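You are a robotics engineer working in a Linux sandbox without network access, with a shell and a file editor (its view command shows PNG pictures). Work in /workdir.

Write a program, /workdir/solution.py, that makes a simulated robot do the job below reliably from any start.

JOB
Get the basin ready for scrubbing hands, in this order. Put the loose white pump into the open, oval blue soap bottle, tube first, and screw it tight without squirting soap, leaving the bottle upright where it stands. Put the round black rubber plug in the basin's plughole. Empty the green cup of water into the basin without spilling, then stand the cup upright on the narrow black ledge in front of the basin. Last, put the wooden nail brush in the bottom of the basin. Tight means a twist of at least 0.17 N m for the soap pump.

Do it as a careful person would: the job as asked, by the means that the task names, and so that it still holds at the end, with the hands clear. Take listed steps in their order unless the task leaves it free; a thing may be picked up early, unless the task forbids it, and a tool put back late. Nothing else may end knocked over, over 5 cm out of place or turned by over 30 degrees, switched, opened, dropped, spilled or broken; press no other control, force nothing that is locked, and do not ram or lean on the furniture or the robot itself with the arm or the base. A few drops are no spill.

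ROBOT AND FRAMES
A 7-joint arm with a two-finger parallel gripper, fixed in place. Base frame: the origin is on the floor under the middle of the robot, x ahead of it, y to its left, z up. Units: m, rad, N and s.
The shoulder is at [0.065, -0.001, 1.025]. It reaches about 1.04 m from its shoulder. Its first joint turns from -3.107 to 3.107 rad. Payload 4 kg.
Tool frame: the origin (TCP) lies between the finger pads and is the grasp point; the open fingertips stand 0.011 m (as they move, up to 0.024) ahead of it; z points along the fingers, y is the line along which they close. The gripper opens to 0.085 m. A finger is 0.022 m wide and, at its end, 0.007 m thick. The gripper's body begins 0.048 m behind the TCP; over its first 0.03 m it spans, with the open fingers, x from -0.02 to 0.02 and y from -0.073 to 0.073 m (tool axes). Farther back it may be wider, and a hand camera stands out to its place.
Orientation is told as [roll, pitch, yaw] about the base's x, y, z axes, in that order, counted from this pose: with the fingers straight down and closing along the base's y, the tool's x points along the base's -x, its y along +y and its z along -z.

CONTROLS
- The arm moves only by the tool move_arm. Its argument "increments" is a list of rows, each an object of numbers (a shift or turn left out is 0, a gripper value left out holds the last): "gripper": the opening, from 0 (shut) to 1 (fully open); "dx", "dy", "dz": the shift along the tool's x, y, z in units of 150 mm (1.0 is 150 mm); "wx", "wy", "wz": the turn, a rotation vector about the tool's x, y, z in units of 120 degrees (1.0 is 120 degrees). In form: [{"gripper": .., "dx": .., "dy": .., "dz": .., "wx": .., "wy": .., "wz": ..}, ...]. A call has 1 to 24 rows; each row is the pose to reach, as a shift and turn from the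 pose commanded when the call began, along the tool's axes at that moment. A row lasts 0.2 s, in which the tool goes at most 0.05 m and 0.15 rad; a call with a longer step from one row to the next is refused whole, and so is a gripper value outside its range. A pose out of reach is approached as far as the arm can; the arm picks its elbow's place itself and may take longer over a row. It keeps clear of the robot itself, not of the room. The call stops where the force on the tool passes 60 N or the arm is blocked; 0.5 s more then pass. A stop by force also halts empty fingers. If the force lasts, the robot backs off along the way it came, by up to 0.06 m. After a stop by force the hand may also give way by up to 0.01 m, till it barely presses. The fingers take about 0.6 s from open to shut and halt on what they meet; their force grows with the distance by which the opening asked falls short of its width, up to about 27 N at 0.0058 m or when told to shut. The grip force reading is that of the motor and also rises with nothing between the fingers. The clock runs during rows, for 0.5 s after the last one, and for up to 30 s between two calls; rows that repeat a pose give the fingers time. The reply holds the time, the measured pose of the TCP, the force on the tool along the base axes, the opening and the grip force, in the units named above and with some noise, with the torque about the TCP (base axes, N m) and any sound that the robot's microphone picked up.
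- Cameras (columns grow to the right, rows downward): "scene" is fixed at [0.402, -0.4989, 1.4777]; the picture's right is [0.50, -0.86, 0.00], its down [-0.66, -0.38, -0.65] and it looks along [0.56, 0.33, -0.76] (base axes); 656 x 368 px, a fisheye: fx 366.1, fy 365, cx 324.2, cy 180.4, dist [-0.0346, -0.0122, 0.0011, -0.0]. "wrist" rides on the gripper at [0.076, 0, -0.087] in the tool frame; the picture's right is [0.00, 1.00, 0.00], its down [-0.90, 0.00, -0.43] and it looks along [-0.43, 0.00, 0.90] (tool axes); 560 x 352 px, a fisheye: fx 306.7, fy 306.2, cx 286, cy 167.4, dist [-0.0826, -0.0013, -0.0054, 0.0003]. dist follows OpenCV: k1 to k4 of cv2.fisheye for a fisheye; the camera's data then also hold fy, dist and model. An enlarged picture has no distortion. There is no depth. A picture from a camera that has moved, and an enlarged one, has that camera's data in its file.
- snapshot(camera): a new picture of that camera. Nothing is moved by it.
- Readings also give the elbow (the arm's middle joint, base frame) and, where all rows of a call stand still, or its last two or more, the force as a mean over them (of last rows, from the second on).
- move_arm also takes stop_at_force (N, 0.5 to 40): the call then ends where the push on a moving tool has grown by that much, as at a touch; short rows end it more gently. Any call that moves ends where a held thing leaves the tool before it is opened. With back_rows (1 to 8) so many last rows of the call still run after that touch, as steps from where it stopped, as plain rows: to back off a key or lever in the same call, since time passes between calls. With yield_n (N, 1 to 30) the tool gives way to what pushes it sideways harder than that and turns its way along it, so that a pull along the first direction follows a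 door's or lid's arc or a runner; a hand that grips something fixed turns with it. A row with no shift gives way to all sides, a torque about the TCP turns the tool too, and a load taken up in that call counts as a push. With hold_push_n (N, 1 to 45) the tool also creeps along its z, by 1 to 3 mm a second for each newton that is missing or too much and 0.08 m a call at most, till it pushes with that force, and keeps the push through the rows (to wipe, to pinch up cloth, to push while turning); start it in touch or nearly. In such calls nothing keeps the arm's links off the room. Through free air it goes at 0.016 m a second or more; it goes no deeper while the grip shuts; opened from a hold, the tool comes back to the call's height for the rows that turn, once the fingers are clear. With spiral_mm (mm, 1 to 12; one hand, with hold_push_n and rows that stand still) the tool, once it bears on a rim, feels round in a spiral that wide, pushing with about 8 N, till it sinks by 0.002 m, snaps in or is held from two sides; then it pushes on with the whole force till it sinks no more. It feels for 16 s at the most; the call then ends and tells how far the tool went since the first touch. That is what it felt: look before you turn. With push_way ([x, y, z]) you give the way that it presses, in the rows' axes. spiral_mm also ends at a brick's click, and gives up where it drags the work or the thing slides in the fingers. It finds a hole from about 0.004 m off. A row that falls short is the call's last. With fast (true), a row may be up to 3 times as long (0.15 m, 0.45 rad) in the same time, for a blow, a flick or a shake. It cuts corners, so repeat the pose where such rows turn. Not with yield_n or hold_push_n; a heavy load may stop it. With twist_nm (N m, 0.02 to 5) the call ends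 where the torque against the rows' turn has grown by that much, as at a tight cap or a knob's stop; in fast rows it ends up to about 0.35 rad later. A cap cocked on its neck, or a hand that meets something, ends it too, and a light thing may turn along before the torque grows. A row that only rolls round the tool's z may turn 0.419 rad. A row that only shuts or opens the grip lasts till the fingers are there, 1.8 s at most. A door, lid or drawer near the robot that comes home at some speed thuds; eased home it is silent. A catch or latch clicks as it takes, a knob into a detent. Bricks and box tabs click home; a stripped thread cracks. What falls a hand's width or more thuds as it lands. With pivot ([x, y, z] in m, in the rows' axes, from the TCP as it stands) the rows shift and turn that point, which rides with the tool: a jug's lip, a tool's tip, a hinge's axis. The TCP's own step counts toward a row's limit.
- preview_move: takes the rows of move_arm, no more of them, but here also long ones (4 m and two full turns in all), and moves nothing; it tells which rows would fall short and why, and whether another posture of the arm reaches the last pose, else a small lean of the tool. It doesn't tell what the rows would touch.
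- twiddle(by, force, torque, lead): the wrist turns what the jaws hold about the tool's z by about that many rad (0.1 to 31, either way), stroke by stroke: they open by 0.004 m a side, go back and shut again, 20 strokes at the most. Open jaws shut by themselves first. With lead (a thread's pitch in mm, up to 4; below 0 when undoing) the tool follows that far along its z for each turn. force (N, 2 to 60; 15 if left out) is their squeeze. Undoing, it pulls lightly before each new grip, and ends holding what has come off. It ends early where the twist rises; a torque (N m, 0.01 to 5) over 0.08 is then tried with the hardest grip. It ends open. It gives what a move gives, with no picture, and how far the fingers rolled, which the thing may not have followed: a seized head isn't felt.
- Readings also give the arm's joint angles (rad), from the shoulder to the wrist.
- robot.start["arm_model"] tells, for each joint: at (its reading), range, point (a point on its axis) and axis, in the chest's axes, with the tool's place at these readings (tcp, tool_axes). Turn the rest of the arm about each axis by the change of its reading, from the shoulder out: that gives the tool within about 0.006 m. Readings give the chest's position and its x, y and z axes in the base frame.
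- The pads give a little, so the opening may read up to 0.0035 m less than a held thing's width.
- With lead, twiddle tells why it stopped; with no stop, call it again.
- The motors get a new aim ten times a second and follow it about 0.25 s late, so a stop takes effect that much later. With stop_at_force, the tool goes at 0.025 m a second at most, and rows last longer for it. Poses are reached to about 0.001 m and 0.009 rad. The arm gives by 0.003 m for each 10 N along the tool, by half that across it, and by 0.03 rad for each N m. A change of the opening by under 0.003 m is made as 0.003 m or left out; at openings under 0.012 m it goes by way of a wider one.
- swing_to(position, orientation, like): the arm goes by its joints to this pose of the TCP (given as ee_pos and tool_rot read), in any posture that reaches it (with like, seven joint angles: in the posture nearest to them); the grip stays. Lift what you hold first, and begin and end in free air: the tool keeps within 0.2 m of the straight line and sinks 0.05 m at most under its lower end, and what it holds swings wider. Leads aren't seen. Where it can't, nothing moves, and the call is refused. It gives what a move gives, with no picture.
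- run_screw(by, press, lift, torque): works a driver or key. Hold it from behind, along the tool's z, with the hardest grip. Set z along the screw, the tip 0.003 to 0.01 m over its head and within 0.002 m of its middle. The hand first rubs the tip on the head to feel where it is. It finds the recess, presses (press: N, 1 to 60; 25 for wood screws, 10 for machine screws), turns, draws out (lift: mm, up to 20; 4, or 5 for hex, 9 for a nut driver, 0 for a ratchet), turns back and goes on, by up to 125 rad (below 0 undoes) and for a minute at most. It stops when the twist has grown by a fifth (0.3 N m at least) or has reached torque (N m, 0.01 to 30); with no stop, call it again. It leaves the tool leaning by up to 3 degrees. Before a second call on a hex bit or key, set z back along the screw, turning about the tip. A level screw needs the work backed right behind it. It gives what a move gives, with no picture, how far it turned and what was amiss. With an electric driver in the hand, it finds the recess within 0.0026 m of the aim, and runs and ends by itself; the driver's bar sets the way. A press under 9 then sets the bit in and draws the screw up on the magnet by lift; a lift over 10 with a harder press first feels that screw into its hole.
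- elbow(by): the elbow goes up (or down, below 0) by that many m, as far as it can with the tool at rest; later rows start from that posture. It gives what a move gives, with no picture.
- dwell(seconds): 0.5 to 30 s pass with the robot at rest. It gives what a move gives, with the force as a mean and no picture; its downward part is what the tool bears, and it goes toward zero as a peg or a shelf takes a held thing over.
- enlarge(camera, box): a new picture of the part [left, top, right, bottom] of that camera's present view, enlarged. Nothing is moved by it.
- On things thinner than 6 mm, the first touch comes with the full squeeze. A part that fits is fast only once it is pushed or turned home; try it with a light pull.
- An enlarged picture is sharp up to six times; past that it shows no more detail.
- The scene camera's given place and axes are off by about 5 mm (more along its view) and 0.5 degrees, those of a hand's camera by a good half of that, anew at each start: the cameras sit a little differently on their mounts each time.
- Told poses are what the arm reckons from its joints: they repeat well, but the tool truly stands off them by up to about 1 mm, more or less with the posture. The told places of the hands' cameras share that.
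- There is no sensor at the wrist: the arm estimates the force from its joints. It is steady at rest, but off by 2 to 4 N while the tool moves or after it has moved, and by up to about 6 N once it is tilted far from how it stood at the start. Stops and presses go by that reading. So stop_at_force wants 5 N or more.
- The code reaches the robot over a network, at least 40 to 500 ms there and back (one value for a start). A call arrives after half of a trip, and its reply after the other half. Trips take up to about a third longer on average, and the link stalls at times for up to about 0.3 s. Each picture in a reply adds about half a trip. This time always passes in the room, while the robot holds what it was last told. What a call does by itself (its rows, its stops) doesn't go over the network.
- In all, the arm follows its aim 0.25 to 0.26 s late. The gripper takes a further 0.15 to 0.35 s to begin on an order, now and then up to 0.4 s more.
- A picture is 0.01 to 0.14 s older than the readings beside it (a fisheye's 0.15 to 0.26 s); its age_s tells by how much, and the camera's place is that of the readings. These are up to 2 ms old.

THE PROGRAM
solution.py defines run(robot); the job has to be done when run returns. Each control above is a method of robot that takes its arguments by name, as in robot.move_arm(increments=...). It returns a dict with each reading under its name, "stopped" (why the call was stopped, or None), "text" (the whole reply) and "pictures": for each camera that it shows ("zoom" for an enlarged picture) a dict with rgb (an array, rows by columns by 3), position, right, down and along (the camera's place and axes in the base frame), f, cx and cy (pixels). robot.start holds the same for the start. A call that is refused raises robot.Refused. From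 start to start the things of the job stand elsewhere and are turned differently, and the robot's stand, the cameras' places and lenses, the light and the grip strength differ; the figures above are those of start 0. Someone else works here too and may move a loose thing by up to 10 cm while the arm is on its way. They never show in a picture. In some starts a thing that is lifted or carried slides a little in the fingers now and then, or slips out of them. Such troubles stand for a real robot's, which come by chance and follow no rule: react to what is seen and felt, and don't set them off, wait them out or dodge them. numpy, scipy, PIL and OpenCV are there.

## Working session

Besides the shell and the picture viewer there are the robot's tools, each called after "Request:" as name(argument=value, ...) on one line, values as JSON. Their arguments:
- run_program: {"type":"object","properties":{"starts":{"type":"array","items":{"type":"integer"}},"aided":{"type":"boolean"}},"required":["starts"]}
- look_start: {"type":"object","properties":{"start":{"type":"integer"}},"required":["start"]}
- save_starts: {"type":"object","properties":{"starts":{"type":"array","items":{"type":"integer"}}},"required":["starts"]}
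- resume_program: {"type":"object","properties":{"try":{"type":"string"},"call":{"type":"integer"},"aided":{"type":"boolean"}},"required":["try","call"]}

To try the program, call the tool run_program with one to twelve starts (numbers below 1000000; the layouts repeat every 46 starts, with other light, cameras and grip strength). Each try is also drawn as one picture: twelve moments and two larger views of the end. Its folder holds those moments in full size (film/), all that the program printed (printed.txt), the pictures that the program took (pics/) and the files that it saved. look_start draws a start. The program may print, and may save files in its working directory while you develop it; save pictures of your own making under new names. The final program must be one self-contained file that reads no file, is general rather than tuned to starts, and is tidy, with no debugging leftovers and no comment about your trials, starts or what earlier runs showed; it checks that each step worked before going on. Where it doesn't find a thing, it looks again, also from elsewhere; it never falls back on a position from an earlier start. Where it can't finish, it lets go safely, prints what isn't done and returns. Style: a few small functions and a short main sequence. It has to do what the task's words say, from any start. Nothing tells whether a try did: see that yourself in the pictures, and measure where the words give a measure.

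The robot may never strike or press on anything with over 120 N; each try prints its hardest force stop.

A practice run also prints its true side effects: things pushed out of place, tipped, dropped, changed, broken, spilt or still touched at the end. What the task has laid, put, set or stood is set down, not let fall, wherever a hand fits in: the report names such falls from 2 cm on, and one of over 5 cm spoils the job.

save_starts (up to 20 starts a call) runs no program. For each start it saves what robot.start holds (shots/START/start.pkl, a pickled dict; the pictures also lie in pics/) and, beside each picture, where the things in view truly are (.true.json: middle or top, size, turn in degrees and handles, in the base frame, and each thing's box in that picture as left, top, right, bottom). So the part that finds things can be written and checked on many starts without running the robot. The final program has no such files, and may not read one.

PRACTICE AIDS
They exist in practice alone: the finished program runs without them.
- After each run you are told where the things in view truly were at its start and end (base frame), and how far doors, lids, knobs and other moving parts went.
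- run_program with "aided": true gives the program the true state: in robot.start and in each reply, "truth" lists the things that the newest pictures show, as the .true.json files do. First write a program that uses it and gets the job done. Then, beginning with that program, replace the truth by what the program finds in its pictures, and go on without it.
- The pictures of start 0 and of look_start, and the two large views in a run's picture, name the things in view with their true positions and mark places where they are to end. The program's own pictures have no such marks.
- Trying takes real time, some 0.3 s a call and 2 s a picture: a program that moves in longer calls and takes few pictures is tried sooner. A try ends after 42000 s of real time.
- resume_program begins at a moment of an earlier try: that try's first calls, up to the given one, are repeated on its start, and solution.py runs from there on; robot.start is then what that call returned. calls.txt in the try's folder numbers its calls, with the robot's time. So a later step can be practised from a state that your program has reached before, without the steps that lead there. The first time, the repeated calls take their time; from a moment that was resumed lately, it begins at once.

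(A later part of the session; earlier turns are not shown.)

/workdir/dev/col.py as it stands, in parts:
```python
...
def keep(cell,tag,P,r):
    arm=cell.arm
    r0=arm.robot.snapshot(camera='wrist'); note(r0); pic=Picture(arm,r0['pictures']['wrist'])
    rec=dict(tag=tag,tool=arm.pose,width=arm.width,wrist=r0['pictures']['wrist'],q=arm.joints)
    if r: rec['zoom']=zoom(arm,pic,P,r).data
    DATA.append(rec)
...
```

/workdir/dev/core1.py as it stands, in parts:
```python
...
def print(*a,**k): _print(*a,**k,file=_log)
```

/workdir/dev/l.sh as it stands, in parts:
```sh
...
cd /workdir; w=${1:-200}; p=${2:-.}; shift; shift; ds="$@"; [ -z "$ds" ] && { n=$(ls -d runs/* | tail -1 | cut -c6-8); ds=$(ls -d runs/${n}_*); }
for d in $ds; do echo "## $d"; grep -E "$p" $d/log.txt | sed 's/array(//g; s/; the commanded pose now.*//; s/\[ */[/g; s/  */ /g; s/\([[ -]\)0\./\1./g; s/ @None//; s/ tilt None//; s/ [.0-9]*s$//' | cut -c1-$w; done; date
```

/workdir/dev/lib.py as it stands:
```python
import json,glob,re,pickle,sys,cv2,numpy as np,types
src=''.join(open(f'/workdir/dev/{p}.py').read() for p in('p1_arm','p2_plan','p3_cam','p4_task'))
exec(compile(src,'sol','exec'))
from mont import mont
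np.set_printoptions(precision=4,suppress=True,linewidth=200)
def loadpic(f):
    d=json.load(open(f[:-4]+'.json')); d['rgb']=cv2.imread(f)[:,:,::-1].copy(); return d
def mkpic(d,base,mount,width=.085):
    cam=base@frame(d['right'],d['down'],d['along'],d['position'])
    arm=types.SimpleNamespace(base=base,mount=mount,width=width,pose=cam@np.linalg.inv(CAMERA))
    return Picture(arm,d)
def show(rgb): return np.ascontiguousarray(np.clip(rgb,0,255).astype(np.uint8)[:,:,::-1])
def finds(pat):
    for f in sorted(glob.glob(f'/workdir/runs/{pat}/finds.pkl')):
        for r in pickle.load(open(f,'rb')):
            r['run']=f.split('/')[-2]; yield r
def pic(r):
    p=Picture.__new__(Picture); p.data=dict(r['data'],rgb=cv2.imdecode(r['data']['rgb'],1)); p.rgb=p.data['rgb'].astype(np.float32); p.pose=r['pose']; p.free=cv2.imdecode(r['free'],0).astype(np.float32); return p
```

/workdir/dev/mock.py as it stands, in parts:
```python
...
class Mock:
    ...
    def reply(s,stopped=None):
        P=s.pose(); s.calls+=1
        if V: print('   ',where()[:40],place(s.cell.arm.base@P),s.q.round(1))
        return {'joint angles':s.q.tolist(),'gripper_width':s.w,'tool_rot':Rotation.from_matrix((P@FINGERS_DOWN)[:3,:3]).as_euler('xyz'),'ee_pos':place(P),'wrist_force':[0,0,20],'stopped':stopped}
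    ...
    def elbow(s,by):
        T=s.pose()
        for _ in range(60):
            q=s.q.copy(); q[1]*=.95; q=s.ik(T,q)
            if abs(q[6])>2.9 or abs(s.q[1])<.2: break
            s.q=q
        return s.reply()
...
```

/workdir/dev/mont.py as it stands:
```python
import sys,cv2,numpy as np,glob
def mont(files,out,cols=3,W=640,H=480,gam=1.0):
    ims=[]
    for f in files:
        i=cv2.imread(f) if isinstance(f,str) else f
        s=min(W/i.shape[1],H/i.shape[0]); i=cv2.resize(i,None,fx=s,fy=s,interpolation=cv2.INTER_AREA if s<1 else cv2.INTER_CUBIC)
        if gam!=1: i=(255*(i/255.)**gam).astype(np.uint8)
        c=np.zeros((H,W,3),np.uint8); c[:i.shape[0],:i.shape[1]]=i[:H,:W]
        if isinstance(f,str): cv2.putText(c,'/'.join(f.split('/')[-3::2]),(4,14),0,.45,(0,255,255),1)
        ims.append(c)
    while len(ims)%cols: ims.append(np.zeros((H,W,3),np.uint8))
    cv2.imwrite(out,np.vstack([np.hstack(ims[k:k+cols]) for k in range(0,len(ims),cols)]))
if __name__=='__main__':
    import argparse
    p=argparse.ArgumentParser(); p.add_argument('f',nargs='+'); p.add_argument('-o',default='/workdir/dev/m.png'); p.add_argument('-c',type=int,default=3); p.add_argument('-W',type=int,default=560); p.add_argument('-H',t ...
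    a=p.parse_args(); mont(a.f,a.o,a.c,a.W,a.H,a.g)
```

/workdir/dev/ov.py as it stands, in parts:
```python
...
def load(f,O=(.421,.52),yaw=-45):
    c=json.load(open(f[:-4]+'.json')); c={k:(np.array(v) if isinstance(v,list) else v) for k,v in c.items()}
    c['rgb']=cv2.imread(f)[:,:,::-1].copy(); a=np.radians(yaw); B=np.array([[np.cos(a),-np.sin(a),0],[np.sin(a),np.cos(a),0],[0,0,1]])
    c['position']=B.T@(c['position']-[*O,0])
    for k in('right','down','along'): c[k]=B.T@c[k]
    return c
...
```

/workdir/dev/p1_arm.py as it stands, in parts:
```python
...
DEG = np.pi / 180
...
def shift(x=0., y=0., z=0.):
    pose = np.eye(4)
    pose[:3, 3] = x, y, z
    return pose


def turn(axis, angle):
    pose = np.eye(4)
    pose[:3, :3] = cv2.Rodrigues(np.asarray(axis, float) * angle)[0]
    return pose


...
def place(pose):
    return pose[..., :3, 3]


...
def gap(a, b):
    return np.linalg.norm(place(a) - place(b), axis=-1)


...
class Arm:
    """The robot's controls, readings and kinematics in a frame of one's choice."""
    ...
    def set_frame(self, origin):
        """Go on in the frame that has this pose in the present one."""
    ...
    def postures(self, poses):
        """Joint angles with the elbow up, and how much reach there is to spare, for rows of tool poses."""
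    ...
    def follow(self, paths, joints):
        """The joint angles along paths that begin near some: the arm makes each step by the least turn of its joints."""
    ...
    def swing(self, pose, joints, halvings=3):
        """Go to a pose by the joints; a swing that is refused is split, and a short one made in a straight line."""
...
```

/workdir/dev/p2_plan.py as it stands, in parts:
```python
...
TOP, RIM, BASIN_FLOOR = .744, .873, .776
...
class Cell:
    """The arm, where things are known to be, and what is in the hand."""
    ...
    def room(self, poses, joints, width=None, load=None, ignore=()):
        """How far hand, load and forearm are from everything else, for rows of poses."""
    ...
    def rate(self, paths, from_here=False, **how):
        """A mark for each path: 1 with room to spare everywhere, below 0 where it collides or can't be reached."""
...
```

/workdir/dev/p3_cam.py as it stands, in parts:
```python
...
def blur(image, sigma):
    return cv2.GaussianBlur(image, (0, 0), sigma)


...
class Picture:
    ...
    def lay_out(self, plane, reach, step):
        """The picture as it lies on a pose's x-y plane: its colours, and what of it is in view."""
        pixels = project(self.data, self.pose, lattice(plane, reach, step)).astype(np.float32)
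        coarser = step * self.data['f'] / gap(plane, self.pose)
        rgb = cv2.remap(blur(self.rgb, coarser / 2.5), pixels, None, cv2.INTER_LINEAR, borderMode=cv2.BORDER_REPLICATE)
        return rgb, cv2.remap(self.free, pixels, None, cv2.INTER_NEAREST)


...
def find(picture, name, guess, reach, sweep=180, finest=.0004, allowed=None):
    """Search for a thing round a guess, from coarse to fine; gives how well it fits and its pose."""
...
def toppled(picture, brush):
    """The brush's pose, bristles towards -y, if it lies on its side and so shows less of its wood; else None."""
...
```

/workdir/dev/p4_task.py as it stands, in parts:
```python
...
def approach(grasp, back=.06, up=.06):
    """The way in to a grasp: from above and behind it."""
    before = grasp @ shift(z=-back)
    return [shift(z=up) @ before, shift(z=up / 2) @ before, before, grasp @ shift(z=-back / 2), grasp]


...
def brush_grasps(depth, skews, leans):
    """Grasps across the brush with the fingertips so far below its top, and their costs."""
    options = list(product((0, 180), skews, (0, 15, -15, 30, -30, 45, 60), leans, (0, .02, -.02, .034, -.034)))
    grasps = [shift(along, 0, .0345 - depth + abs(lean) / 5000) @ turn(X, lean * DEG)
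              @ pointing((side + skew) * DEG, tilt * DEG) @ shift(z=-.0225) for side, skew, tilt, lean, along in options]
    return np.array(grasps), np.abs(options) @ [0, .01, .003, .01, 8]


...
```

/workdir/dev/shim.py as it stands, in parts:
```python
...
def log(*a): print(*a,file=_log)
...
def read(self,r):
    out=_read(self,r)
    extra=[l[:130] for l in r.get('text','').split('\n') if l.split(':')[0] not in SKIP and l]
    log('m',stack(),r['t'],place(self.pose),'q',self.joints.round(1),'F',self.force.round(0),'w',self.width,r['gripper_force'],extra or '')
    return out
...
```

View /workdir/dev/v.png

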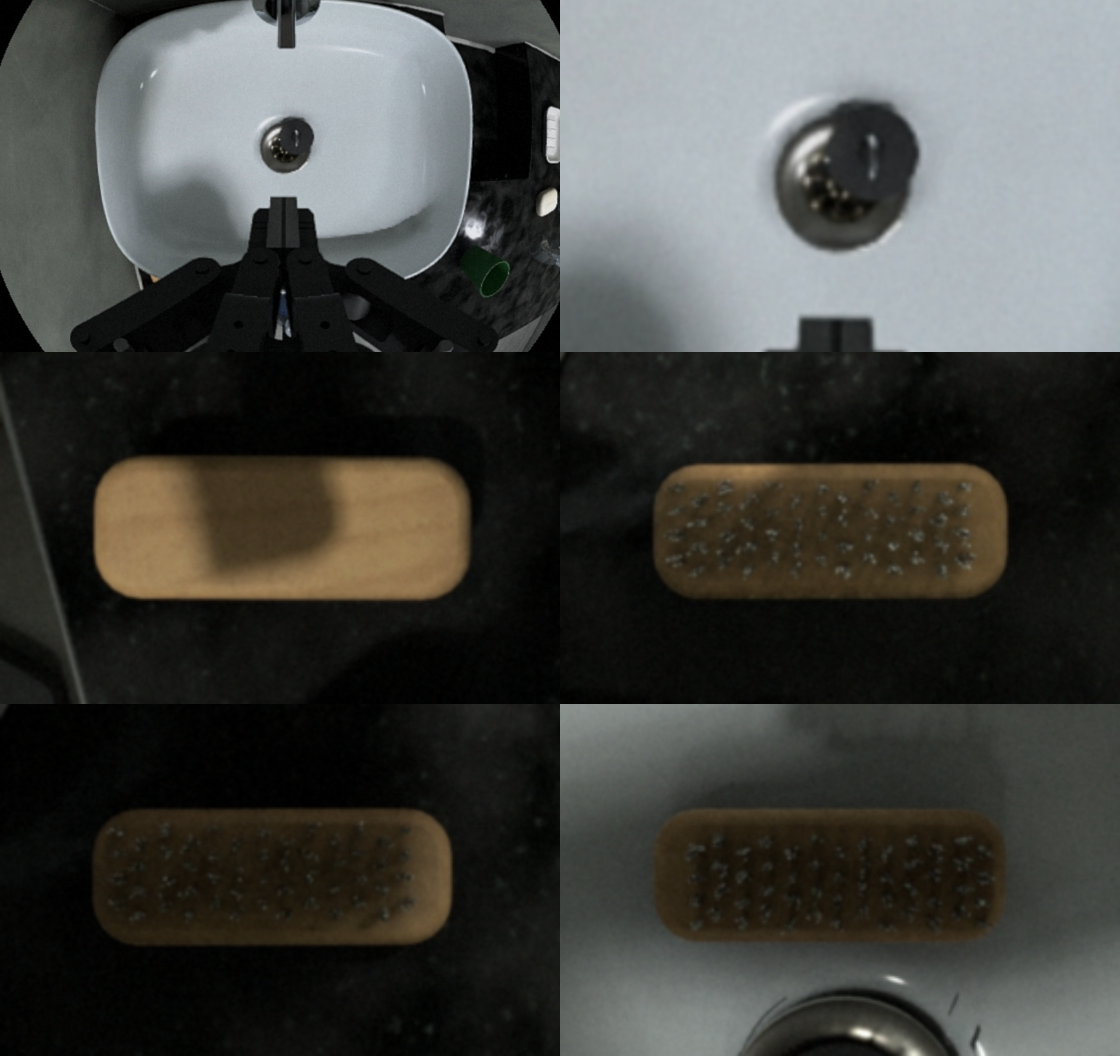

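```bash
cd /workdir/dev; sed -n '/===== put_plug/,/===== empty/p' ../runs/065_start234/log.txt | grep -v 'reach<seat' | sed 's/array(//g; s/; the commanded pose now.*//; s/\[ */[/g; s/  */ /g; s/\([[ -]\)0\./\1./g; s/ @None//; s/\["stopped.*//' | cut -c1-170 | tail -n +12; grep -h ' H plug' ../runs/06[45]*/log.txt ../runs/059*/log.txt ../runs/056*/log.txt ../runs/052*/log.txt| cut -c1-100 | paste - - | cut -c1-200 | sed 's/  */ /g; s/expected 0 @ None None//g' | head -50
```

```text
m grip<take<put_plug 386.2 [.2545 -.2309 .9025] q [.2 .6 -. 1.5 -.5 1.1 1.9] F [-1. -. .] w .0403 .0 
 f still_there<take<put_plug plug 1.31 [.2242 -.2183] 6 off 1.0 err [-2. -1.9] 0 z .763 tilt 0 .0s
m take<put_plug 389.3 [.2539 -.2317 .8423] q [.2 .7 -.1 1.6 -.5 .9 2. ] F [. -1. 1.] w .0403 .2 
 f still_there<take<put_plug plug 1.25 [.2252 -.2182] 6 off .0 err [-1.1 -1.8] 0 z .763 tilt 0 .0s
m take<put_plug 391.1 [.2424 -.2261 .8155] q [.2 .8 -.1 1.6 -.5 .9 2. ] F [1. -1. 1.] w .0403 .0 
 f still_there<take<put_plug plug 1.18 [.2242 -.2183] 6 off 1.0 err [-2. -1.9] 0 z .763 tilt 0 .0s
m take<put_plug 393.0 [.232 -.2214 .787 ] q [.3 .8 -.1 1.6 -.5 .8 2. ] F [-. -3. 2.] w .0403 .0 
m grip<take<put_plug 394.4 [.2325 -.221 .7871] q [.3 .8 -.1 1.6 -.5 .8 2. ] F [-1. -2. 2.] w .004 24.6 
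 H plug in tool [1.3 .6 .6] world [-1. 1.1 . ] tilt 0 expected 0 @ None None
m lift<put_plug 396.8 [.2318 -.2208 .9578] q [.3 .6 -. 1.5 -.4 1.2 1.8] F [-. -1. .] w .004 24.7 
m reach<travel<bring<put_plu 399.0 [.0167 -.0126 .9832] q [.8 .9 . .7 -.4 1.3 1.1] F [-. -1. 2.] w .004 24.4 
m reach<put_plug 400.4 [.0091 -.0088 .8948] q [.8 1. . .9 -.4 1.1 1.2] F [. -1. 2.] w .004 23.7 
m touch<seat_plug<put_plug 404.4 [.0085 -.0085 .822 ] q [.8 1. -. 1. -.4 1. 1.3] F [2. -1. 2.] w .004 24.7 
m touch<seat_plug<put_plug 408.1 [.0067 -.0069 .8194] q [.8 1. -. 1. -.4 .9 1.3] F [-. -. 2.] w .004 23.8 
m touch<seat_plug<put_plug 412.4 [.0095 -.0095 .823 ] q [.8 1. -. 1. -.4 1. 1.3] F [1. -1. 3.] w .004 23.9 
m touch<seat_plug<put_plug 415.1 [.0104 -.0076 .8225] q [.8 1. -. 1. -.4 1. 1.3] F [. -2. 2.] w .004 24.0 
m touch<seat_plug<put_plug 417.8 [.0075 -.0085 .8215] q [.8 1. -. 1. -.4 .9 1.3] F [-. -3. 1.] w .004 24.3 
m touch<seat_plug<put_plug 420.3 [.0113 -.011 .8234] q [.8 1. -. 1. -.4 1. 1.2] F [1. -1. 2.] w .004 23.9 
m touch<seat_plug<put_plug 425.4 [.008 -.0059 .8206] q [.8 1.1 -. .9 -.4 1. 1.2] F [. -1. 1.] w .004 23.9 
m touch<seat_plug<put_plug 428.0 [.0091 -.0118 .8232] q [.8 1. -. 1. -.4 1. 1.2] F [. -2. 2.] w .004 24.4 
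m touch<seat_plug<put_plug 430.6 [.0118 -.007 .823 ] q [.8 1. -.1 1. -.4 .9 1.3] F [-. -1. 2.] w .004 24.2 
m touch<seat_plug<put_plug 433.7 [.0069 -.0073 .8207] q [.8 1. -. 1. -.4 1. 1.2] F [1. -1. 3.] w .004 24.1 
m touch<seat_plug<put_plug 436.2 [.0104 -.0122 .8232] q [.8 1. -.1 1. -.4 1. 1.3] F [-. -1. 3.] w .004 23.7 
m touch<seat_plug<put_plug 441.1 [.0102 -.005 .8219] q [.8 1.1 -.1 .9 -.4 1. 1.2] F [1. -1. 3.] w .004 23.8 
m touch<seat_plug<put_plug 443.8 [.007 -.0099 .8218] q [.8 1. -.1 1. -.4 1. 1.2] F [1. -. 3.] w .004 24.3 
m touch<seat_plug<put_plug 448.0 [.0127 -.009 .8232] q [.7 1. -.1 1. -.4 .9 1.2] F [-. -. 3.] w .004 24.1 
m touch<seat_plug<put_plug 452.0 [.0053 -.0049 .8166] q [.8 1.1 -.1 .9 -.4 .9 1.2] F [-1. -. 4.] w .004 24.3 
 H plug in tool [-5.9 .8 -1. ] world [5.4 -2.2 -1.5] tilt 5 expected 0 @ None None
m press<set_down<put_plug 454.4 [.0051 -.0048 .8164] q [.8 1.1 -.1 .9 -.4 .9 1.2] F [-2. -4. 12.] w .004 24.5 
m press<set_down<put_plug 455.8 [.0056 -.0052 .8173] q [.8 1.1 -.1 .9 -.4 .9 1.2] F [-1. . 3.] w .004 24.1 
m grip<let_go<put_plug 457.1 [.0074 -.0052 .8185] q [.7 1.1 -.1 .9 -.4 1. 1.2] F [. -. 2.] w .04 .1 
m let_go<put_plug 458.7 [.0071 -.005 .9186] q [.8 1. -.1 .8 -.3 1.2 1.1] F [-. -1. .] w .04 .1 
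m reach<travel<go_over<look_ 459.8 [.029 -.0213 .871 ] q [.7 1. -.1 1. -.4 1. 1.3] F [-1. -. 1.] w .04 .1 
m grip<go_over<look_at<put_p 461.6 [.0295 -.0209 .8705] q [.7 1. -.1 1. -.4 1. 1.3] F [-1. -1. 2.] w .0848 .0 
 f look_at<put_plug plughole .67 [.0021 -.0051] 0 off .4 err [-1.4 -1.6] 0 z .772 tilt None .1s
 f put_plug ring .74 [.0022 -.0052] -33 off .3 err [-1.3 -1.7] 1 z .791 tilt 0 .1s
===== empty_cup [1.106 -.7265 -1.6704]
 H plug in tool [2.8 0.6 1.2] world [-2. 2.4 -0. ] tilt 1 	 H plug in tool [2.5 0. 0.8] world [-2. 1.8 0.3] tilt 1 
 H plug in tool [-0.8 0.2 -0.2] world [-0.4 0.7 0. ] tilt 0 	 H plug in tool [-1. -0.4 -1. ] world [ 0.5 -1.1 0.8] tilt 0 
 H plug in tool [1.3 0.6 0.6] world [-1. 1.1 0. ] tilt 0 	 H plug in tool [-5.9 0.8 -1. ] world [ 5.4 -2.2 -1.5] tilt 5 
 H plug in tool [-0.4 1.6 0. ] world [ 1. -1.3 0. ] tilt 0 	 H plug in tool [-0.9 1.2 -0. ] world [ 0.4 -1.4 0. ] tilt 0 
 H plug in tool [ 0.6 1.2 -0. ] world [ 0.9 -1.1 -0. ] tilt 0 	 H plug in tool [0.1 0.2 0. ] world [-0.2 -0. 0. ] tilt 0 
 H plug in tool [-0.8 -1.6 -0.9] world [-0.9 -1.6 0.7] tilt 6 	 H plug in tool [-0. 0.1 0. ] world [-0.1 -0.1 0. ] tilt 0 
 H plug in tool [ 0.9 -0.4 0.3] world [-0.3 -0.9 -0.3] tilt 0 	 H plug in tool [-0.2 -0.6 -0.1] world [ 0.3 -0.5 0. ] tilt 1 
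 H plug in tool [-0.2 -0.7 -0.3] world [ 0.1 -0.8 0.2] tilt 0 	 H plug in tool [-0.4 -0.9 -0.1] world [-0.4 0.9 0. ] tilt 0 
 H plug in tool [-0.4 1.1 -0.1] world [0.1 1.2 0. ] tilt 1 	 H plug in tool [-0.1 0.4 -0.1] world [0.3 0.3 0.1] tilt 1 
 H plug in tool [ 1.1 -0.6 0.5] world [-1.3 0.1 0. ] tilt 0 	 H plug in tool [ 0.4 -0.3 0.4] world [-0.6 -0. -0.2] tilt 0 
 H plug in tool [-0.2 0.2 -0.1] world [ 0.3 -0.1 0. ] tilt 0 	 H plug in tool [-0.8 0.3 0.7] world [ 0.7 -0. -0.8] tilt 1 
 H plug in tool [-1.4 0.9 -0.3] world [ 1.7 -0.3 -0. ] tilt 1 	 H plug in tool [-1.4 1.4 0.3] world [ 1.9 0.6 -0.6] tilt 0 
 H plug in tool [-1.2 -0. 0. ] world [-0.2 -1.2 0. ] tilt 0 	 H plug in tool [-2. -2.5 0.5] world [ 3.2 -0.3 -0.5] tilt 0 
 H plug in tool [ 0. -0.5 0. ] world [-0.1 -0.5 -0. ] tilt 0 	 H plug in tool [-2.9 -0.8 0.1] world [ 0.6 -2.6 -1.3] tilt 3 
 H plug in tool [4.4 1. 2. ] world [-2.2 4.4 0. ] tilt 1 	 H plug in tool [ 1.7 -0.5 0.8] world [-1.5 1.2 0. ] tilt 0 
 H plug in tool [ 1.2 -0.5 0.3] world [-1.3 0.5 0.2] tilt 0 	 H plug in tool [0.4 0.2 0.2] world [-0.4 0.2 0. ] tilt 0 
 H plug in tool [-2.3 0.2 -1.9] world [ 2.6 -1.2 0.8] tilt 6 	 H plug in tool [ 0.2 -0.2 0. ] world [ 0.1 -0.3 0. ] tilt 0 
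 H plug in tool [-0.2 -0.9 -0.6] world [ 0.9 -0.3 0.6] tilt 1 	 H plug in tool [-2.3 0.1 -0.5] world [-0.9 2.2 0. ] tilt 0 
 H plug in tool [-2.5 0.6 -1. ] world [ 2.3 -1.4 0.5] tilt 1 	
```

```bash
cd /workdir/dev; cat > t54.py <<'E'
exec(open('lib.py').read())
A=[];B=[]
for r in finds('0[3-6][0-9]_*'):
    f=r['finds'][0]
    if 'look_at' in r['where'] and f['name']=='brush' and f['true'] is not None and np.linalg.norm((place(f['found'])-place(f['true']))[:2])<.015:
        p=pic(r); rgb,_=p.lay_out(f['found']@shift(z=.032),(60,20),.0005); g=rgb.sum(-1); b=rgb[...,2]
        v=np.percentile(np.abs(blur(g,.8)-blur(g,2.5))/(blur(g,2.5)+30),80)
        A.append((v,r['run'],round(f['true'][2,3],3),toppled(p,f['found']) is not None,round(float(np.median(g)))))
    if 'look_at' in r['where'] and f['name']=='plughole' and 'put_plug' not in r['where'] and len(B)<60:
        B.append(find(pic(r),'plug',shift(*f['found'][:2,3],.778),.03,finest=.0002)[0])
A.sort(); print(len(A)); print([round(float(a[0]),3) for a in A[::10]]); 
for a in A[-25:]: print(a)
print(np.sort(B).round(2))
E
python3 t54.py
```

```text
155
[0.01, 0.012, 0.013, 0.013, 0.013, 0.014, 0.014, 0.015, 0.016, 0.017, 0.019, 0.022, 0.046, 0.062, 0.099, 0.106]
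(np.float32(0.062153228), '043_start200', np.float64(0.798), True, 290)
(np.float32(0.06549108), '044_start200', np.float64(0.799), True, 216)
(np.float32(0.06966479), '065_start236', np.float64(0.761), False, 77)
(np.float32(0.072025925), '065_start236', np.float64(0.761), False, 67)
(np.float32(0.07345217), '065_start236', np.float64(0.761), False, 73)
(np.float32(0.07466153), '041_start200', np.float64(0.797), True, 134)
(np.float32(0.0765585), '065_start236', np.float64(0.761), False, 136)
(np.float32(0.09509528), '037_start200', np.float64(0.762), True, 125)
(np.float32(0.09743801), '037_start200', np.float64(0.762), True, 118)
(np.float32(0.09908637), '037_start200', np.float64(0.762), True, 136)
(np.float32(0.09941267), '037_start200', np.float64(0.762), True, 144)
(np.float32(0.1011763), '039_start200', np.float64(0.762), True, 413)
(np.float32(0.101361066), '037_start200', np.float64(0.762), True, 146)
(np.float32(0.10202823), '043_start200', np.float64(0.762), True, 436)
(np.float32(0.10254482), '037_start200', np.float64(0.762), True, 146)
(np.float32(0.10394495), '044_start200', np.float64(0.762), True, 437)
(np.float32(0.10474007), '065_start236', np.float64(0.798), False, 67)
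(np.float32(0.10517158), '043_start200', np.float64(0.762), True, 336)
(np.float32(0.10578597), '042_start200', np.float64(0.762), True, 437)
(np.float32(0.10613937), '037_start200', np.float64(0.762), True, 136)
(np.float32(0.10624238), '037_start200', np.float64(0.762), True, 146)
(np.float32(0.10696633), '043_start200', np.float64(0.762), True, 338)
(np.float32(0.10744737), '043_start200', np.float64(0.762), True, 372)
(np.float32(0.10920877), '037_start200', np.float64(0.762), True, 130)
(np.float32(0.14643405), '034_start201', np.float64(0.762), True, 299)
[0.31 0.31 0.33 0.33 0.33 0.33 0.34 0.34 0.35 0.35 0.36 0.36 0.36 0.36 0.36 0.36 0.37 0.38 0.39 0.39 0.4  0.4  0.4  0.41 0.41 0.41 0.41 0.42 0.42 0.42 0.42 0.42 0.42 0.42 0.43 0.43 0.43 0.43 0.43
 0.43 0.43 0.43 0.43 0.44 0.44 0.44 0.44 0.44 0.45 0.45 0.45 0.45 0.46 0.46 0.46 0.46 0.47 0.47 0.48 0.48]
```

```bash
cd /workdir/dev; cat > t55.py <<'E'
import sys; A=sys.argv[1:]; sys.argv=sys.argv[:1]
exec(open('mock.py').read().split("if __name__")[0])
k=[r for r in pickle.load(open('/workdir/runs/065_start232/keep.pkl','rb')) if r['name']=='cup'][0]
r=Mock(232); c=r.cell=Cell(r); c.arm.set_frame(np.linalg.inv(k['base'])); c.things.update(k['things']); c.things['cup']=shift(.14,-.245,TOP); c.things['brush']=shift(-.1875,-.2069,TOP)@turn(Z,52*DEG)
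print(c.arm.pivots[1])
leans=(0,12,-12,24,-24,34,-34)
options = list(product((0, 180), (0,15,-15), (0, 15, -15, 30, -30, 45, 60), leans, (0, .02, -.02, .034, -.034)))
g,costs=brush_grasps(.023,(0,15,-15),leans)
paths=np.array([approach(c.things['brush']@x) for x in g]); m=c.rate(paths,width=.052,ignore=['brush'])
up=c.arm.postures(paths[:,0])[0]; J=c.arm.follow(paths,up)
bent=np.maximum(np.abs(up[:,4])-1.7,0)
for i in np.argsort(costs+bent/2-m)[:40]:
    print(options[i],'mark %.2f cost %.2f'%(m[i],costs[i]),'room %.1f'%(c.room(paths[i],J[i],.052,ignore=['brush']).min()*1000),J[i,0].round(1),J[i,-1].round(1))
E
python3 t55.py
```

```text
[ 0.02  -0.671  1.025]
(180, 0, 0, 34, 0) mark 0.66 cost 0.34 room 23.9 [-0.7  0.4 -0.   2.2 -1.3  0.4 -2.8] [-0.6  0.7  0.   2.2 -2.   0.4 -2. ]
(180, 15, 0, 34, 0) mark 0.66 cost 0.49 room 19.5 [-0.7  0.4 -0.   2.2 -1.3  0.4 -2.5] [-0.6  0.7  0.   2.2 -2.   0.4 -1.7]
(180, 15, -30, 12, 0.02) mark 0.67 cost 0.52 room 16.7 [-0.1  0.4 -0.   2.2  1.3  0.4  0.8] [-0.2  0.7 -0.   2.1  2.   0.5  0.1]
(180, 0, 0, 34, -0.02) mark 0.63 cost 0.50 room 40.2 [-0.6  0.4 -0.   2.2 -1.4  0.4 -2.7] [-0.5  0.7  0.1  2.2 -2.1  0.5 -2. ]
(180, 0, -30, 24, 0.034) mark 0.74 cost 0.60 room 18.6 [-0.1  0.4 -0.   2.2  1.6  0.4  0.2] [-0.3  0.8 -0.1  2.2  2.2  0.6 -0.4]
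(180, 15, -30, 12, 0.034) mark 0.67 cost 0.63 room 16.9 [-0.1  0.4 -0.   2.1  1.4  0.4  0.8] [-0.2  0.7 -0.   2.1  2.1  0.4  0.1]
(180, 0, 0, 34, -0.034) mark 0.63 cost 0.61 room 40.7 [-0.6  0.4 -0.   2.2 -1.4  0.4 -2.7] [-0.5  0.7  0.1  2.2 -2.2  0.5 -1.9]
(180, -15, 0, 12, 0) mark 0.26 cost 0.27 room 6.5 [-0.4  0.5  0.   1.8 -0.2  0.7  2. ] [-0.5  0.7 -0.   1.8 -0.2  0.4  2. ]
(180, 15, 0, 34, -0.02) mark 0.63 cost 0.65 room 36.0 [-0.6  0.4 -0.   2.2 -1.4  0.4 -2.5] [-0.5  0.7  0.1  2.2 -2.1  0.5 -1.7]
(180, -15, 15, 12, -0.034) mark 0.52 cost 0.59 room 13.1 [-0.6  0.5 -0.   1.7 -0.5  0.9  2.4] [-0.6  0.8 -0.1  1.8 -0.6  0.6  2.5]
(0, 0, 0, 34, -0.034) mark 0.54 cost 0.61 room 13.5 [-0.6  0.4 -0.   2.2 -1.4  0.4  0.5] [-0.5  0.7  0.1  2.2 -2.2  0.5  1.2]
(180, 0, 0, 12, 0) mark 0.05 cost 0.12 room 1.2 [-0.4  0.5  0.   1.8 -0.2  0.7  2.3] [-0.5  0.7 -0.   1.8 -0.2  0.4  2.3]
(0, -15, 0, 34, -0.02) mark 0.57 cost 0.65 room 14.2 [-0.6  0.4 -0.   2.2 -1.4  0.4  0.2] [-0.5  0.7  0.1  2.2 -2.1  0.5  0.9]
(180, 0, -30, 24, 0.02) mark 0.40 cost 0.49 room 10.0 [-0.1  0.4 -0.   2.2  1.6  0.4  0.2] [-0.2  0.8 -0.1  2.2  2.2  0.6 -0.4]
(180, 0, 0, 24, 0) mark 0.15 cost 0.24 room 12.6 [-0.6  0.4  0.   2.  -0.6  0.5  2.7] [-0.7  0.7 -0.3  2.  -0.8  0.1  3. ]
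(180, 0, 0, 12, -0.02) mark 0.18 cost 0.28 room 4.6 [-0.4  0.5  0.   1.8 -0.2  0.7  2.2] [-0.4  0.7 -0.   1.9 -0.2  0.4  2.3]
(180, 15, 0, 34, -0.034) mark 0.63 cost 0.76 room 38.2 [-0.6  0.4 -0.   2.2 -1.4  0.4 -2.4] [-0.5  0.7  0.1  2.2 -2.2  0.5 -1.7]
(0, -15, 0, 34, -0.034) mark 0.63 cost 0.76 room 25.5 [-0.6  0.4 -0.   2.2 -1.4  0.4  0.2] [-0.5  0.7  0.1  2.2 -2.2  0.5  0.9]
(0, -15, 30, 34, 0) mark 0.42 cost 0.58 room 27.2 [-0.   0.4  0.   2.3  1.7  0.4  2.9] [-0.2  0.7 -0.1  2.2  2.2  0.6  2.4]
(180, 15, 15, 34, -0.034) mark 0.63 cost 0.81 room 15.8 [-0.7  0.5 -0.   2.  -0.9  0.7 -2.8] [-0.8  0.8 -0.2  2.  -1.2  0.5 -2.5]
(180, 0, 15, 34, -0.02) mark 0.36 cost 0.55 room 11.8 [-0.8  0.5 -0.   2.  -1.   0.8 -2.9] [-0.8  0.8 -0.1  2.  -1.3  0.5 -2.6]
(180, 15, -30, 12, 0) mark 0.18 cost 0.36 room 4.4 [-0.   0.4 -0.   2.2  1.3  0.5  0.7] [-0.1  0.7  0.   2.2  2.   0.5  0. ]
(180, 0, 0, 34, 0.02) mark 0.31 cost 0.50 room 7.7 [-0.7  0.4 -0.   2.1 -1.2  0.5 -2.8] [-0.7  0.7 -0.1  2.1 -2.   0.4 -2. ]
(180, -15, 0, 24, 0) mark 0.15 cost 0.39 room 12.5 [-0.6  0.4  0.   2.  -0.6  0.5  2.5] [-0.7  0.7 -0.3  2.  -0.8  0.1  2.7]
(180, 15, 0, 12, -0.02) mark 0.18 cost 0.43 room 4.6 [-0.4  0.5  0.   1.8 -0.2  0.7  2.5] [-0.4  0.7 -0.   1.9 -0.2  0.4  2.5]
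(180, -15, 0, 12, -0.02) mark 0.17 cost 0.43 room 4.4 [-0.4  0.5  0.   1.8 -0.2  0.7  2. ] [-0.4  0.7 -0.   1.9 -0.2  0.4  2. ]
(180, 0, 15, 34, -0.034) mark 0.40 cost 0.66 room 23.3 [-0.8  0.5 -0.   2.  -1.   0.8 -2.9] [-0.8  0.8 -0.1  2.  -1.4  0.5 -2.5]
(0, -15, 30, 34, -0.02) mark 0.43 cost 0.74 room 14.9 [0.  0.4 0.  2.3 1.6 0.5 2.9] [-0.1  0.7 -0.1  2.2  2.2  0.6  2.3]
(180, 15, 0, 12, 0) mark -0.05 cost 0.27 room -1.1 [-0.4  0.5  0.   1.8 -0.2  0.7  2.5] [-0.5  0.7 -0.   1.8 -0.2  0.4  2.6]
(0, -15, 30, 34, 0.02) mark 0.40 cost 0.74 room 25.0 [-0.1  0.4  0.   2.2  1.7  0.4  2.9] [-0.3  0.8 -0.1  2.2  2.3  0.6  2.4]
(180, 0, 0, 24, -0.02) mark 0.05 cost 0.40 room 29.2 [-0.5  0.4  0.   2.  -0.6  0.4  2.7] [-0.7  0.7 -0.3  2.1 -0.8  0.1  2.9]
(180, 0, 15, 12, -0.034) mark 0.07 cost 0.44 room 1.8 [-0.6  0.6 -0.   1.6 -0.4  1.   2.5] [-0.6  0.8 -0.1  1.7 -0.5  0.7  2.6]
(180, -15, 0, 34, 0) mark 0.12 cost 0.49 room 19.5 [-0.7  0.4 -0.   2.2 -1.3  0.4 -3. ] [-0.6  0.7  0.   2.2 -2.   0.4 -2.3]
(180, -15, 15, 0, -0.034) mark 0.07 cost 0.47 room 1.8 [-0.5  0.7 -0.   1.5 -0.3  1.1  2.1] [-0.5  0.8 -0.   1.6 -0.3  0.8  2.1]
(0, 15, 0, 34, -0.034) mark 0.36 cost 0.76 room 9.0 [-0.6  0.4 -0.   2.2 -1.4  0.4  0.7] [-0.5  0.7  0.1  2.2 -2.2  0.5  1.5]
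(0, 0, 0, 34, -0.02) mark 0.08 cost 0.50 room 2.1 [-0.6  0.4 -0.   2.2 -1.4  0.4  0.4] [-0.5  0.7  0.1  2.2 -2.1  0.5  1.2]
(180, -15, 15, 12, -0.02) mark 0.05 cost 0.47 room 1.3 [-0.6  0.6 -0.   1.7 -0.5  0.9  2.4] [-0.6  0.8 -0.1  1.8 -0.6  0.6  2.5]
(180, 0, -30, 24, 0) mark -0.09 cost 0.33 room -2.3 [-0.   0.4 -0.   2.2  1.6  0.5  0.1] [-0.1  0.8 -0.1  2.2  2.2  0.6 -0.4]
(180, -15, 0, 34, -0.02) mark 0.22 cost 0.65 room 37.1 [-0.6  0.4 -0.   2.2 -1.4  0.4 -3. ] [-0.5  0.7  0.1  2.2 -2.1  0.5 -2.2]
(0, 15, 30, 24, 0) mark 0.30 cost 0.48 room 30.6 [-0.   0.4  0.   2.4  2.2  0.5  2.9] [-0.2  0.8 -0.1  2.3  2.5  0.8  2.6]
```

```bash
cd /workdir/dev; cat > t56.py <<'E'
import re,glob,numpy as np
out=[]
for f in sorted(glob.glob('../runs/06[45]_*/log.txt')+glob.glob('../runs/05[269]_*/log.txt')):
    L=[l for l in open(f) if l.startswith('m ')]
    for a,b in zip(L,L[1:]):
        if '<travel' in a and '<travel' not in b:
            q=np.array(re.search(r'q \[([^]]*)\]',a).group(1).split(),float)
            out.append((abs(np.sin(q[1])*np.sin(q[2])),f.split('/')[2],a.split()[1],a.split()[2],q))
v=np.array([o[0] for o in out]); print(len(v),[(t,(v>t).sum()) for t in(.05,.08,.1,.12,.15,.2)])
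from collections import Counter
print(Counter(o[2] for o in out if o[0]>.1))
E
python3 t56.py; grep -n '573\.\|574\.' ../runs/065_start232/calls.txt | cut -c1-100; grep -n ' 63[0-4]\.' ../runs/065_start236/calls.txt | cut -c1-100;  grep -n ' 41[2-9]\.' ../runs/065_start239/calls.txt | cut -c1-100; grep -n ' 50[0-4]\.' ../runs/065_start232/calls.txt | cut -c1-100; cat ed.py
```

```text
1055 [(0.05, np.int64(261)), (0.08, np.int64(152)), (0.1, np.int64(122)), (0.12, np.int64(100)), (0.15, np.int64(72)), (0.2, np.int64(18))]
Counter({'reach<travel<go_over<look_': 63, 'reach<travel<take<move_bru': 17, 'reach<travel<twist_head<ti': 14, 'reach<travel<go_over<surve': 8, 'reach<travel<take<take_pum': 5, 'reach<travel<take<empty_cu': 4, 'reach<travel<bring<insert_': 3, 'reach<travel<take<put_plug': 2, 'reach<travel<bring<put_plu': 2, 'reach<travel<bring<empty_c': 2, 'reach<travel<bring<move_br': 2})
291:291 573.6 s move_arm
292:292 574.9 s move_arm
349:349 630.5 s swing_to
350:350 631.5 s move_arm
351:351 632.8 s move_arm
352:352 632.9 s enlarge
353:353 634.5 s move_arm
216:216 412.9 s move_arm
217:217 414.1 s move_arm
218:218 419.6 s swing_to
261:261 500.3 s move_arm
262:262 501.2 s move_arm
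263:263 501.4 s enlarge
264:264 504.3 s move_arm
def sub(f,a,b):
    s=open(f).read(); assert s.count(a)==1,(f,a,s.count(a)); open(f,'w').write(s.replace(a,b))
def between(f,a,b,new):
    s=open(f).read(); i=s.index(a); j=s.index(b,i); open(f,'w').write(s[:i]+new+s[j:])
```

```bash
cd /workdir/dev; cp ../solution.py keep_065.py; cat > ../solution.py <<'E'
def run(robot):
    print(robot.start['joint angles'],robot.start['elbow'],robot.start['ee_pos'])
    for by in (.01,.1,.1):
        r=robot.elbow(by=by); print(r['t'],r['joint angles'],r['elbow'],r['ee_pos'],r['stopped'],r['text'][-300:])
E
```

```text
(no output)
```

Request:
resume_program(try="065_start232", call=291, aided=true)

```text
start 232: the program ran to its end; ended at 577 s after 3 calls; force stops 0; side effects: none; picture: runs/066_start232/film.png
truly, at the start (base frame, m): blue soap bottle middle [0.37, -0.289, 0.805], turned -141.0 degrees; rubber basin plug middle [0.296, -0.461, 0.763], turned 56.0 degrees; plughole top [0.55, -0.455, 0.772], turned -135.0 degrees; plastic cup middle [0.002, -0.36, 0.794], turned -120.0 degrees; white basin middle [0.556, -0.457, 0.808], turned -135.0 degrees; basin ledge top [0.383, -0.284, 0.744], turned -135.0 degrees; nail brush middle [0.541, -0.179, 0.761], turned 97.0 degrees; basin top [0.556, -0.457, 0.78], turned -135.0 degrees
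truly, at the end (base frame, m): blue soap bottle middle [0.366, -0.298, 0.805], turned -141.0 degrees; rubber basin plug middle [0.549, -0.455, 0.791], turned 8.0 degrees; plughole top [0.55, -0.455, 0.772], turned -135.0 degrees; plastic cup middle [0.26, -0.406, 0.794], turned -126.0 degrees; white basin middle [0.556, -0.457, 0.808], turned -135.0 degrees; basin ledge top [0.383, -0.284, 0.744], turned -135.0 degrees; nail brush middle [0.54, -0.18, 0.761], turned 97.0 degrees; basin top [0.556, -0.457, 0.78], turned -135.0 degrees; soap pump head middle [0.374, -0.296, 0.895], slid to -0.0 (shut 0.0, open 0.011); soap pump middle [0.366, -0.298, 0.813], turned 100.0 degrees; tap knob middle [0.626, -0.532, 1.034], turned to 0.0 degrees (shut 0.0, open 90.0)
truly, parts that move: soap pump head slides from 0 (shut) to 11 (open) mm: -0 at the start, -0 to 0.6 on the way, -0 at the end; tap knob turns from 0 (shut) to 90 (open) degrees: 0 at the start, 0 to 0 on the way, 0 at the end; spare pump head slides from 0 (shut) to 11 (open) mm: -0 at the start, -0 to -0 on the way, -0 at the end
[0.222, 0.447, 0.396, 2.169, 1.166, 0.274, 0.904] [0.2411, 0.035, 1.403] [0.5116, -0.1634, 0.8852]
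574.6 [0.22, 0.445, 0.396, 2.169, 1.166, 0.272, 0.906] [0.2399, 0.0338, 1.4041] [0.5113, -0.1639, 0.8856] None 14]
wrist_force: [-1.9, 2.6, -0.7]
moment: [-0.5, -0.31, 0.14]
gripper_width: 0.0852
gripper_force: 0.1
joint angles: [0.22, 0.445, 0.396, 2.169, 1.166, 0.272, 0.906]
elbow: [0.2399, 0.0338, 1.4041]
chest position: [0.0002, 0.0, 1.0248]
chest axes: [[1.0, 0.0, 0.0], [0.0, 1.0, 0.0], [0.0, 0.0, 1.0]]
575.6 [0.22, 0.445, 0.396, 2.169, 1.166, 0.272, 0.906] [0.2399, 0.0338, 1.4041] [0.5113, -0.1639, 0.8856] None 1, 0.13]
gripper_width: 0.0852
gripper_force: 0.0
joint angles: [0.22, 0.445, 0.396, 2.169, 1.166, 0.272, 0.906]
elbow: [0.2399, 0.0338, 1.4041]
out of reach, approached as far as the arm can: row 1
chest position: [0.0002, 0.0, 1.0248]
chest axes: [[1.0, 0.0, 0.0], [0.0, 1.0, 0.0], [0.0, 0.0, 1.0]]
576.6 [0.22, 0.445, 0.396, 2.169, 1.166, 0.272, 0.906] [0.2399, 0.0338, 1.4041] [0.5112, -0.1639, 0.8856] None 1, 0.14]
gripper_width: 0.0852
gripper_force: 0.0
joint angles: [0.22, 0.445, 0.396, 2.169, 1.166, 0.272, 0.906]
elbow: [0.2399, 0.0338, 1.4041]
out of reach, approached as far as the arm can: row 1
chest position: [0.0002, 0.0, 1.0248]
chest axes: [[1.0, 0.0, 0.0], [0.0, 1.0, 0.0], [0.0, 0.0, 1.0]]
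```

```bash
cd /workdir/dev; cat p1_arm.py > ../solution.py; cat >> ../solution.py <<'E'
def run(robot):
    import pickle
    robot.start['arm_model']=MODEL
    arm=Arm(robot); P=arm.pose; q=arm.postures(P[None])[0][0]; print(arm.joints,q.round(2))
    arm.swing(P,q); print(arm.reply['t'],arm.joints,gap(P,arm.pose),arm.reply['text'][-500:])
E
python3 - <<'E'
import pickle
s=pickle.load(open('/workdir/shots/232/start.pkl','rb')); open('/workdir/solution.py','a').write('MODEL=%r\n'%s['arm_model'])
E
```

```text
(no output)
```

Request:
resume_program(try="065_start232", call=291, aided=true)

```text
start 232: the program ran to its end; ended at 576 s after 1 calls; force stops 0; side effects: none; picture: runs/067_start232/film.png
truly, at the start (base frame, m): blue soap bottle middle [0.37, -0.289, 0.805], turned -141.0 degrees; rubber basin plug middle [0.296, -0.461, 0.763], turned 56.0 degrees; plughole top [0.55, -0.455, 0.772], turned -135.0 degrees; plastic cup middle [0.002, -0.36, 0.794], turned -120.0 degrees; white basin middle [0.556, -0.457, 0.808], turned -135.0 degrees; basin ledge top [0.383, -0.284, 0.744], turned -135.0 degrees; nail brush middle [0.541, -0.179, 0.761], turned 97.0 degrees; basin top [0.556, -0.457, 0.78], turned -135.0 degrees
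truly, at the end (base frame, m): blue soap bottle middle [0.366, -0.298, 0.805], turned -141.0 degrees; rubber basin plug middle [0.549, -0.455, 0.791], turned 8.0 degrees; plughole top [0.55, -0.455, 0.772], turned -135.0 degrees; plastic cup middle [0.26, -0.406, 0.794], turned -126.0 degrees; white basin middle [0.556, -0.457, 0.808], turned -135.0 degrees; basin ledge top [0.383, -0.284, 0.744], turned -135.0 degrees; nail brush middle [0.54, -0.18, 0.761], turned 97.0 degrees; basin top [0.556, -0.457, 0.78], turned -135.0 degrees; soap pump head middle [0.374, -0.296, 0.895], slid to -0.0 (shut 0.0, open 0.011); soap pump middle [0.366, -0.298, 0.813], turned 100.0 degrees; tap knob middle [0.626, -0.532, 1.034], turned to 0.0 degrees (shut 0.0, open 90.0)
truly, parts that move: soap pump head slides from 0 (shut) to 11 (open) mm: -0 at the start, -0 to -0 on the way, -0 at the end; tap knob turns from 0 (shut) to 90 (open) degrees: 0 at the start, 0 to 0 on the way, 0 at the end
[0.222 0.447 0.396 2.169 1.166 0.274 0.904] [-0.08  0.42  0.    2.17  1.37  0.44  0.73]
575.5 [-0.08   0.433 -0.003  2.157  1.354  0.442  0.744] 0.00022360679774996675 t: 575.5
ee_pos: [0.5116, -0.1635, 0.885]
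tool_rot: [0.239, -0.568, -1.314]
wrist_force: [-1.2, 1.7, -0.3]
moment: [-0.19, -0.28, 0.17]
gripper_width: 0.0852
gripper_force: 0.0
joint angles: [-0.08, 0.433, -0.003, 2.157, 1.354, 0.442, 0.744]
elbow: [0.236, -0.02, 1.4071]
chest position: [0.0002, 0.0, 1.0248]
chest axes: [[1.0, 0.0, 0.0], [0.0, 1.0, 0.0], [0.0, 0.0, 1.0]]
```

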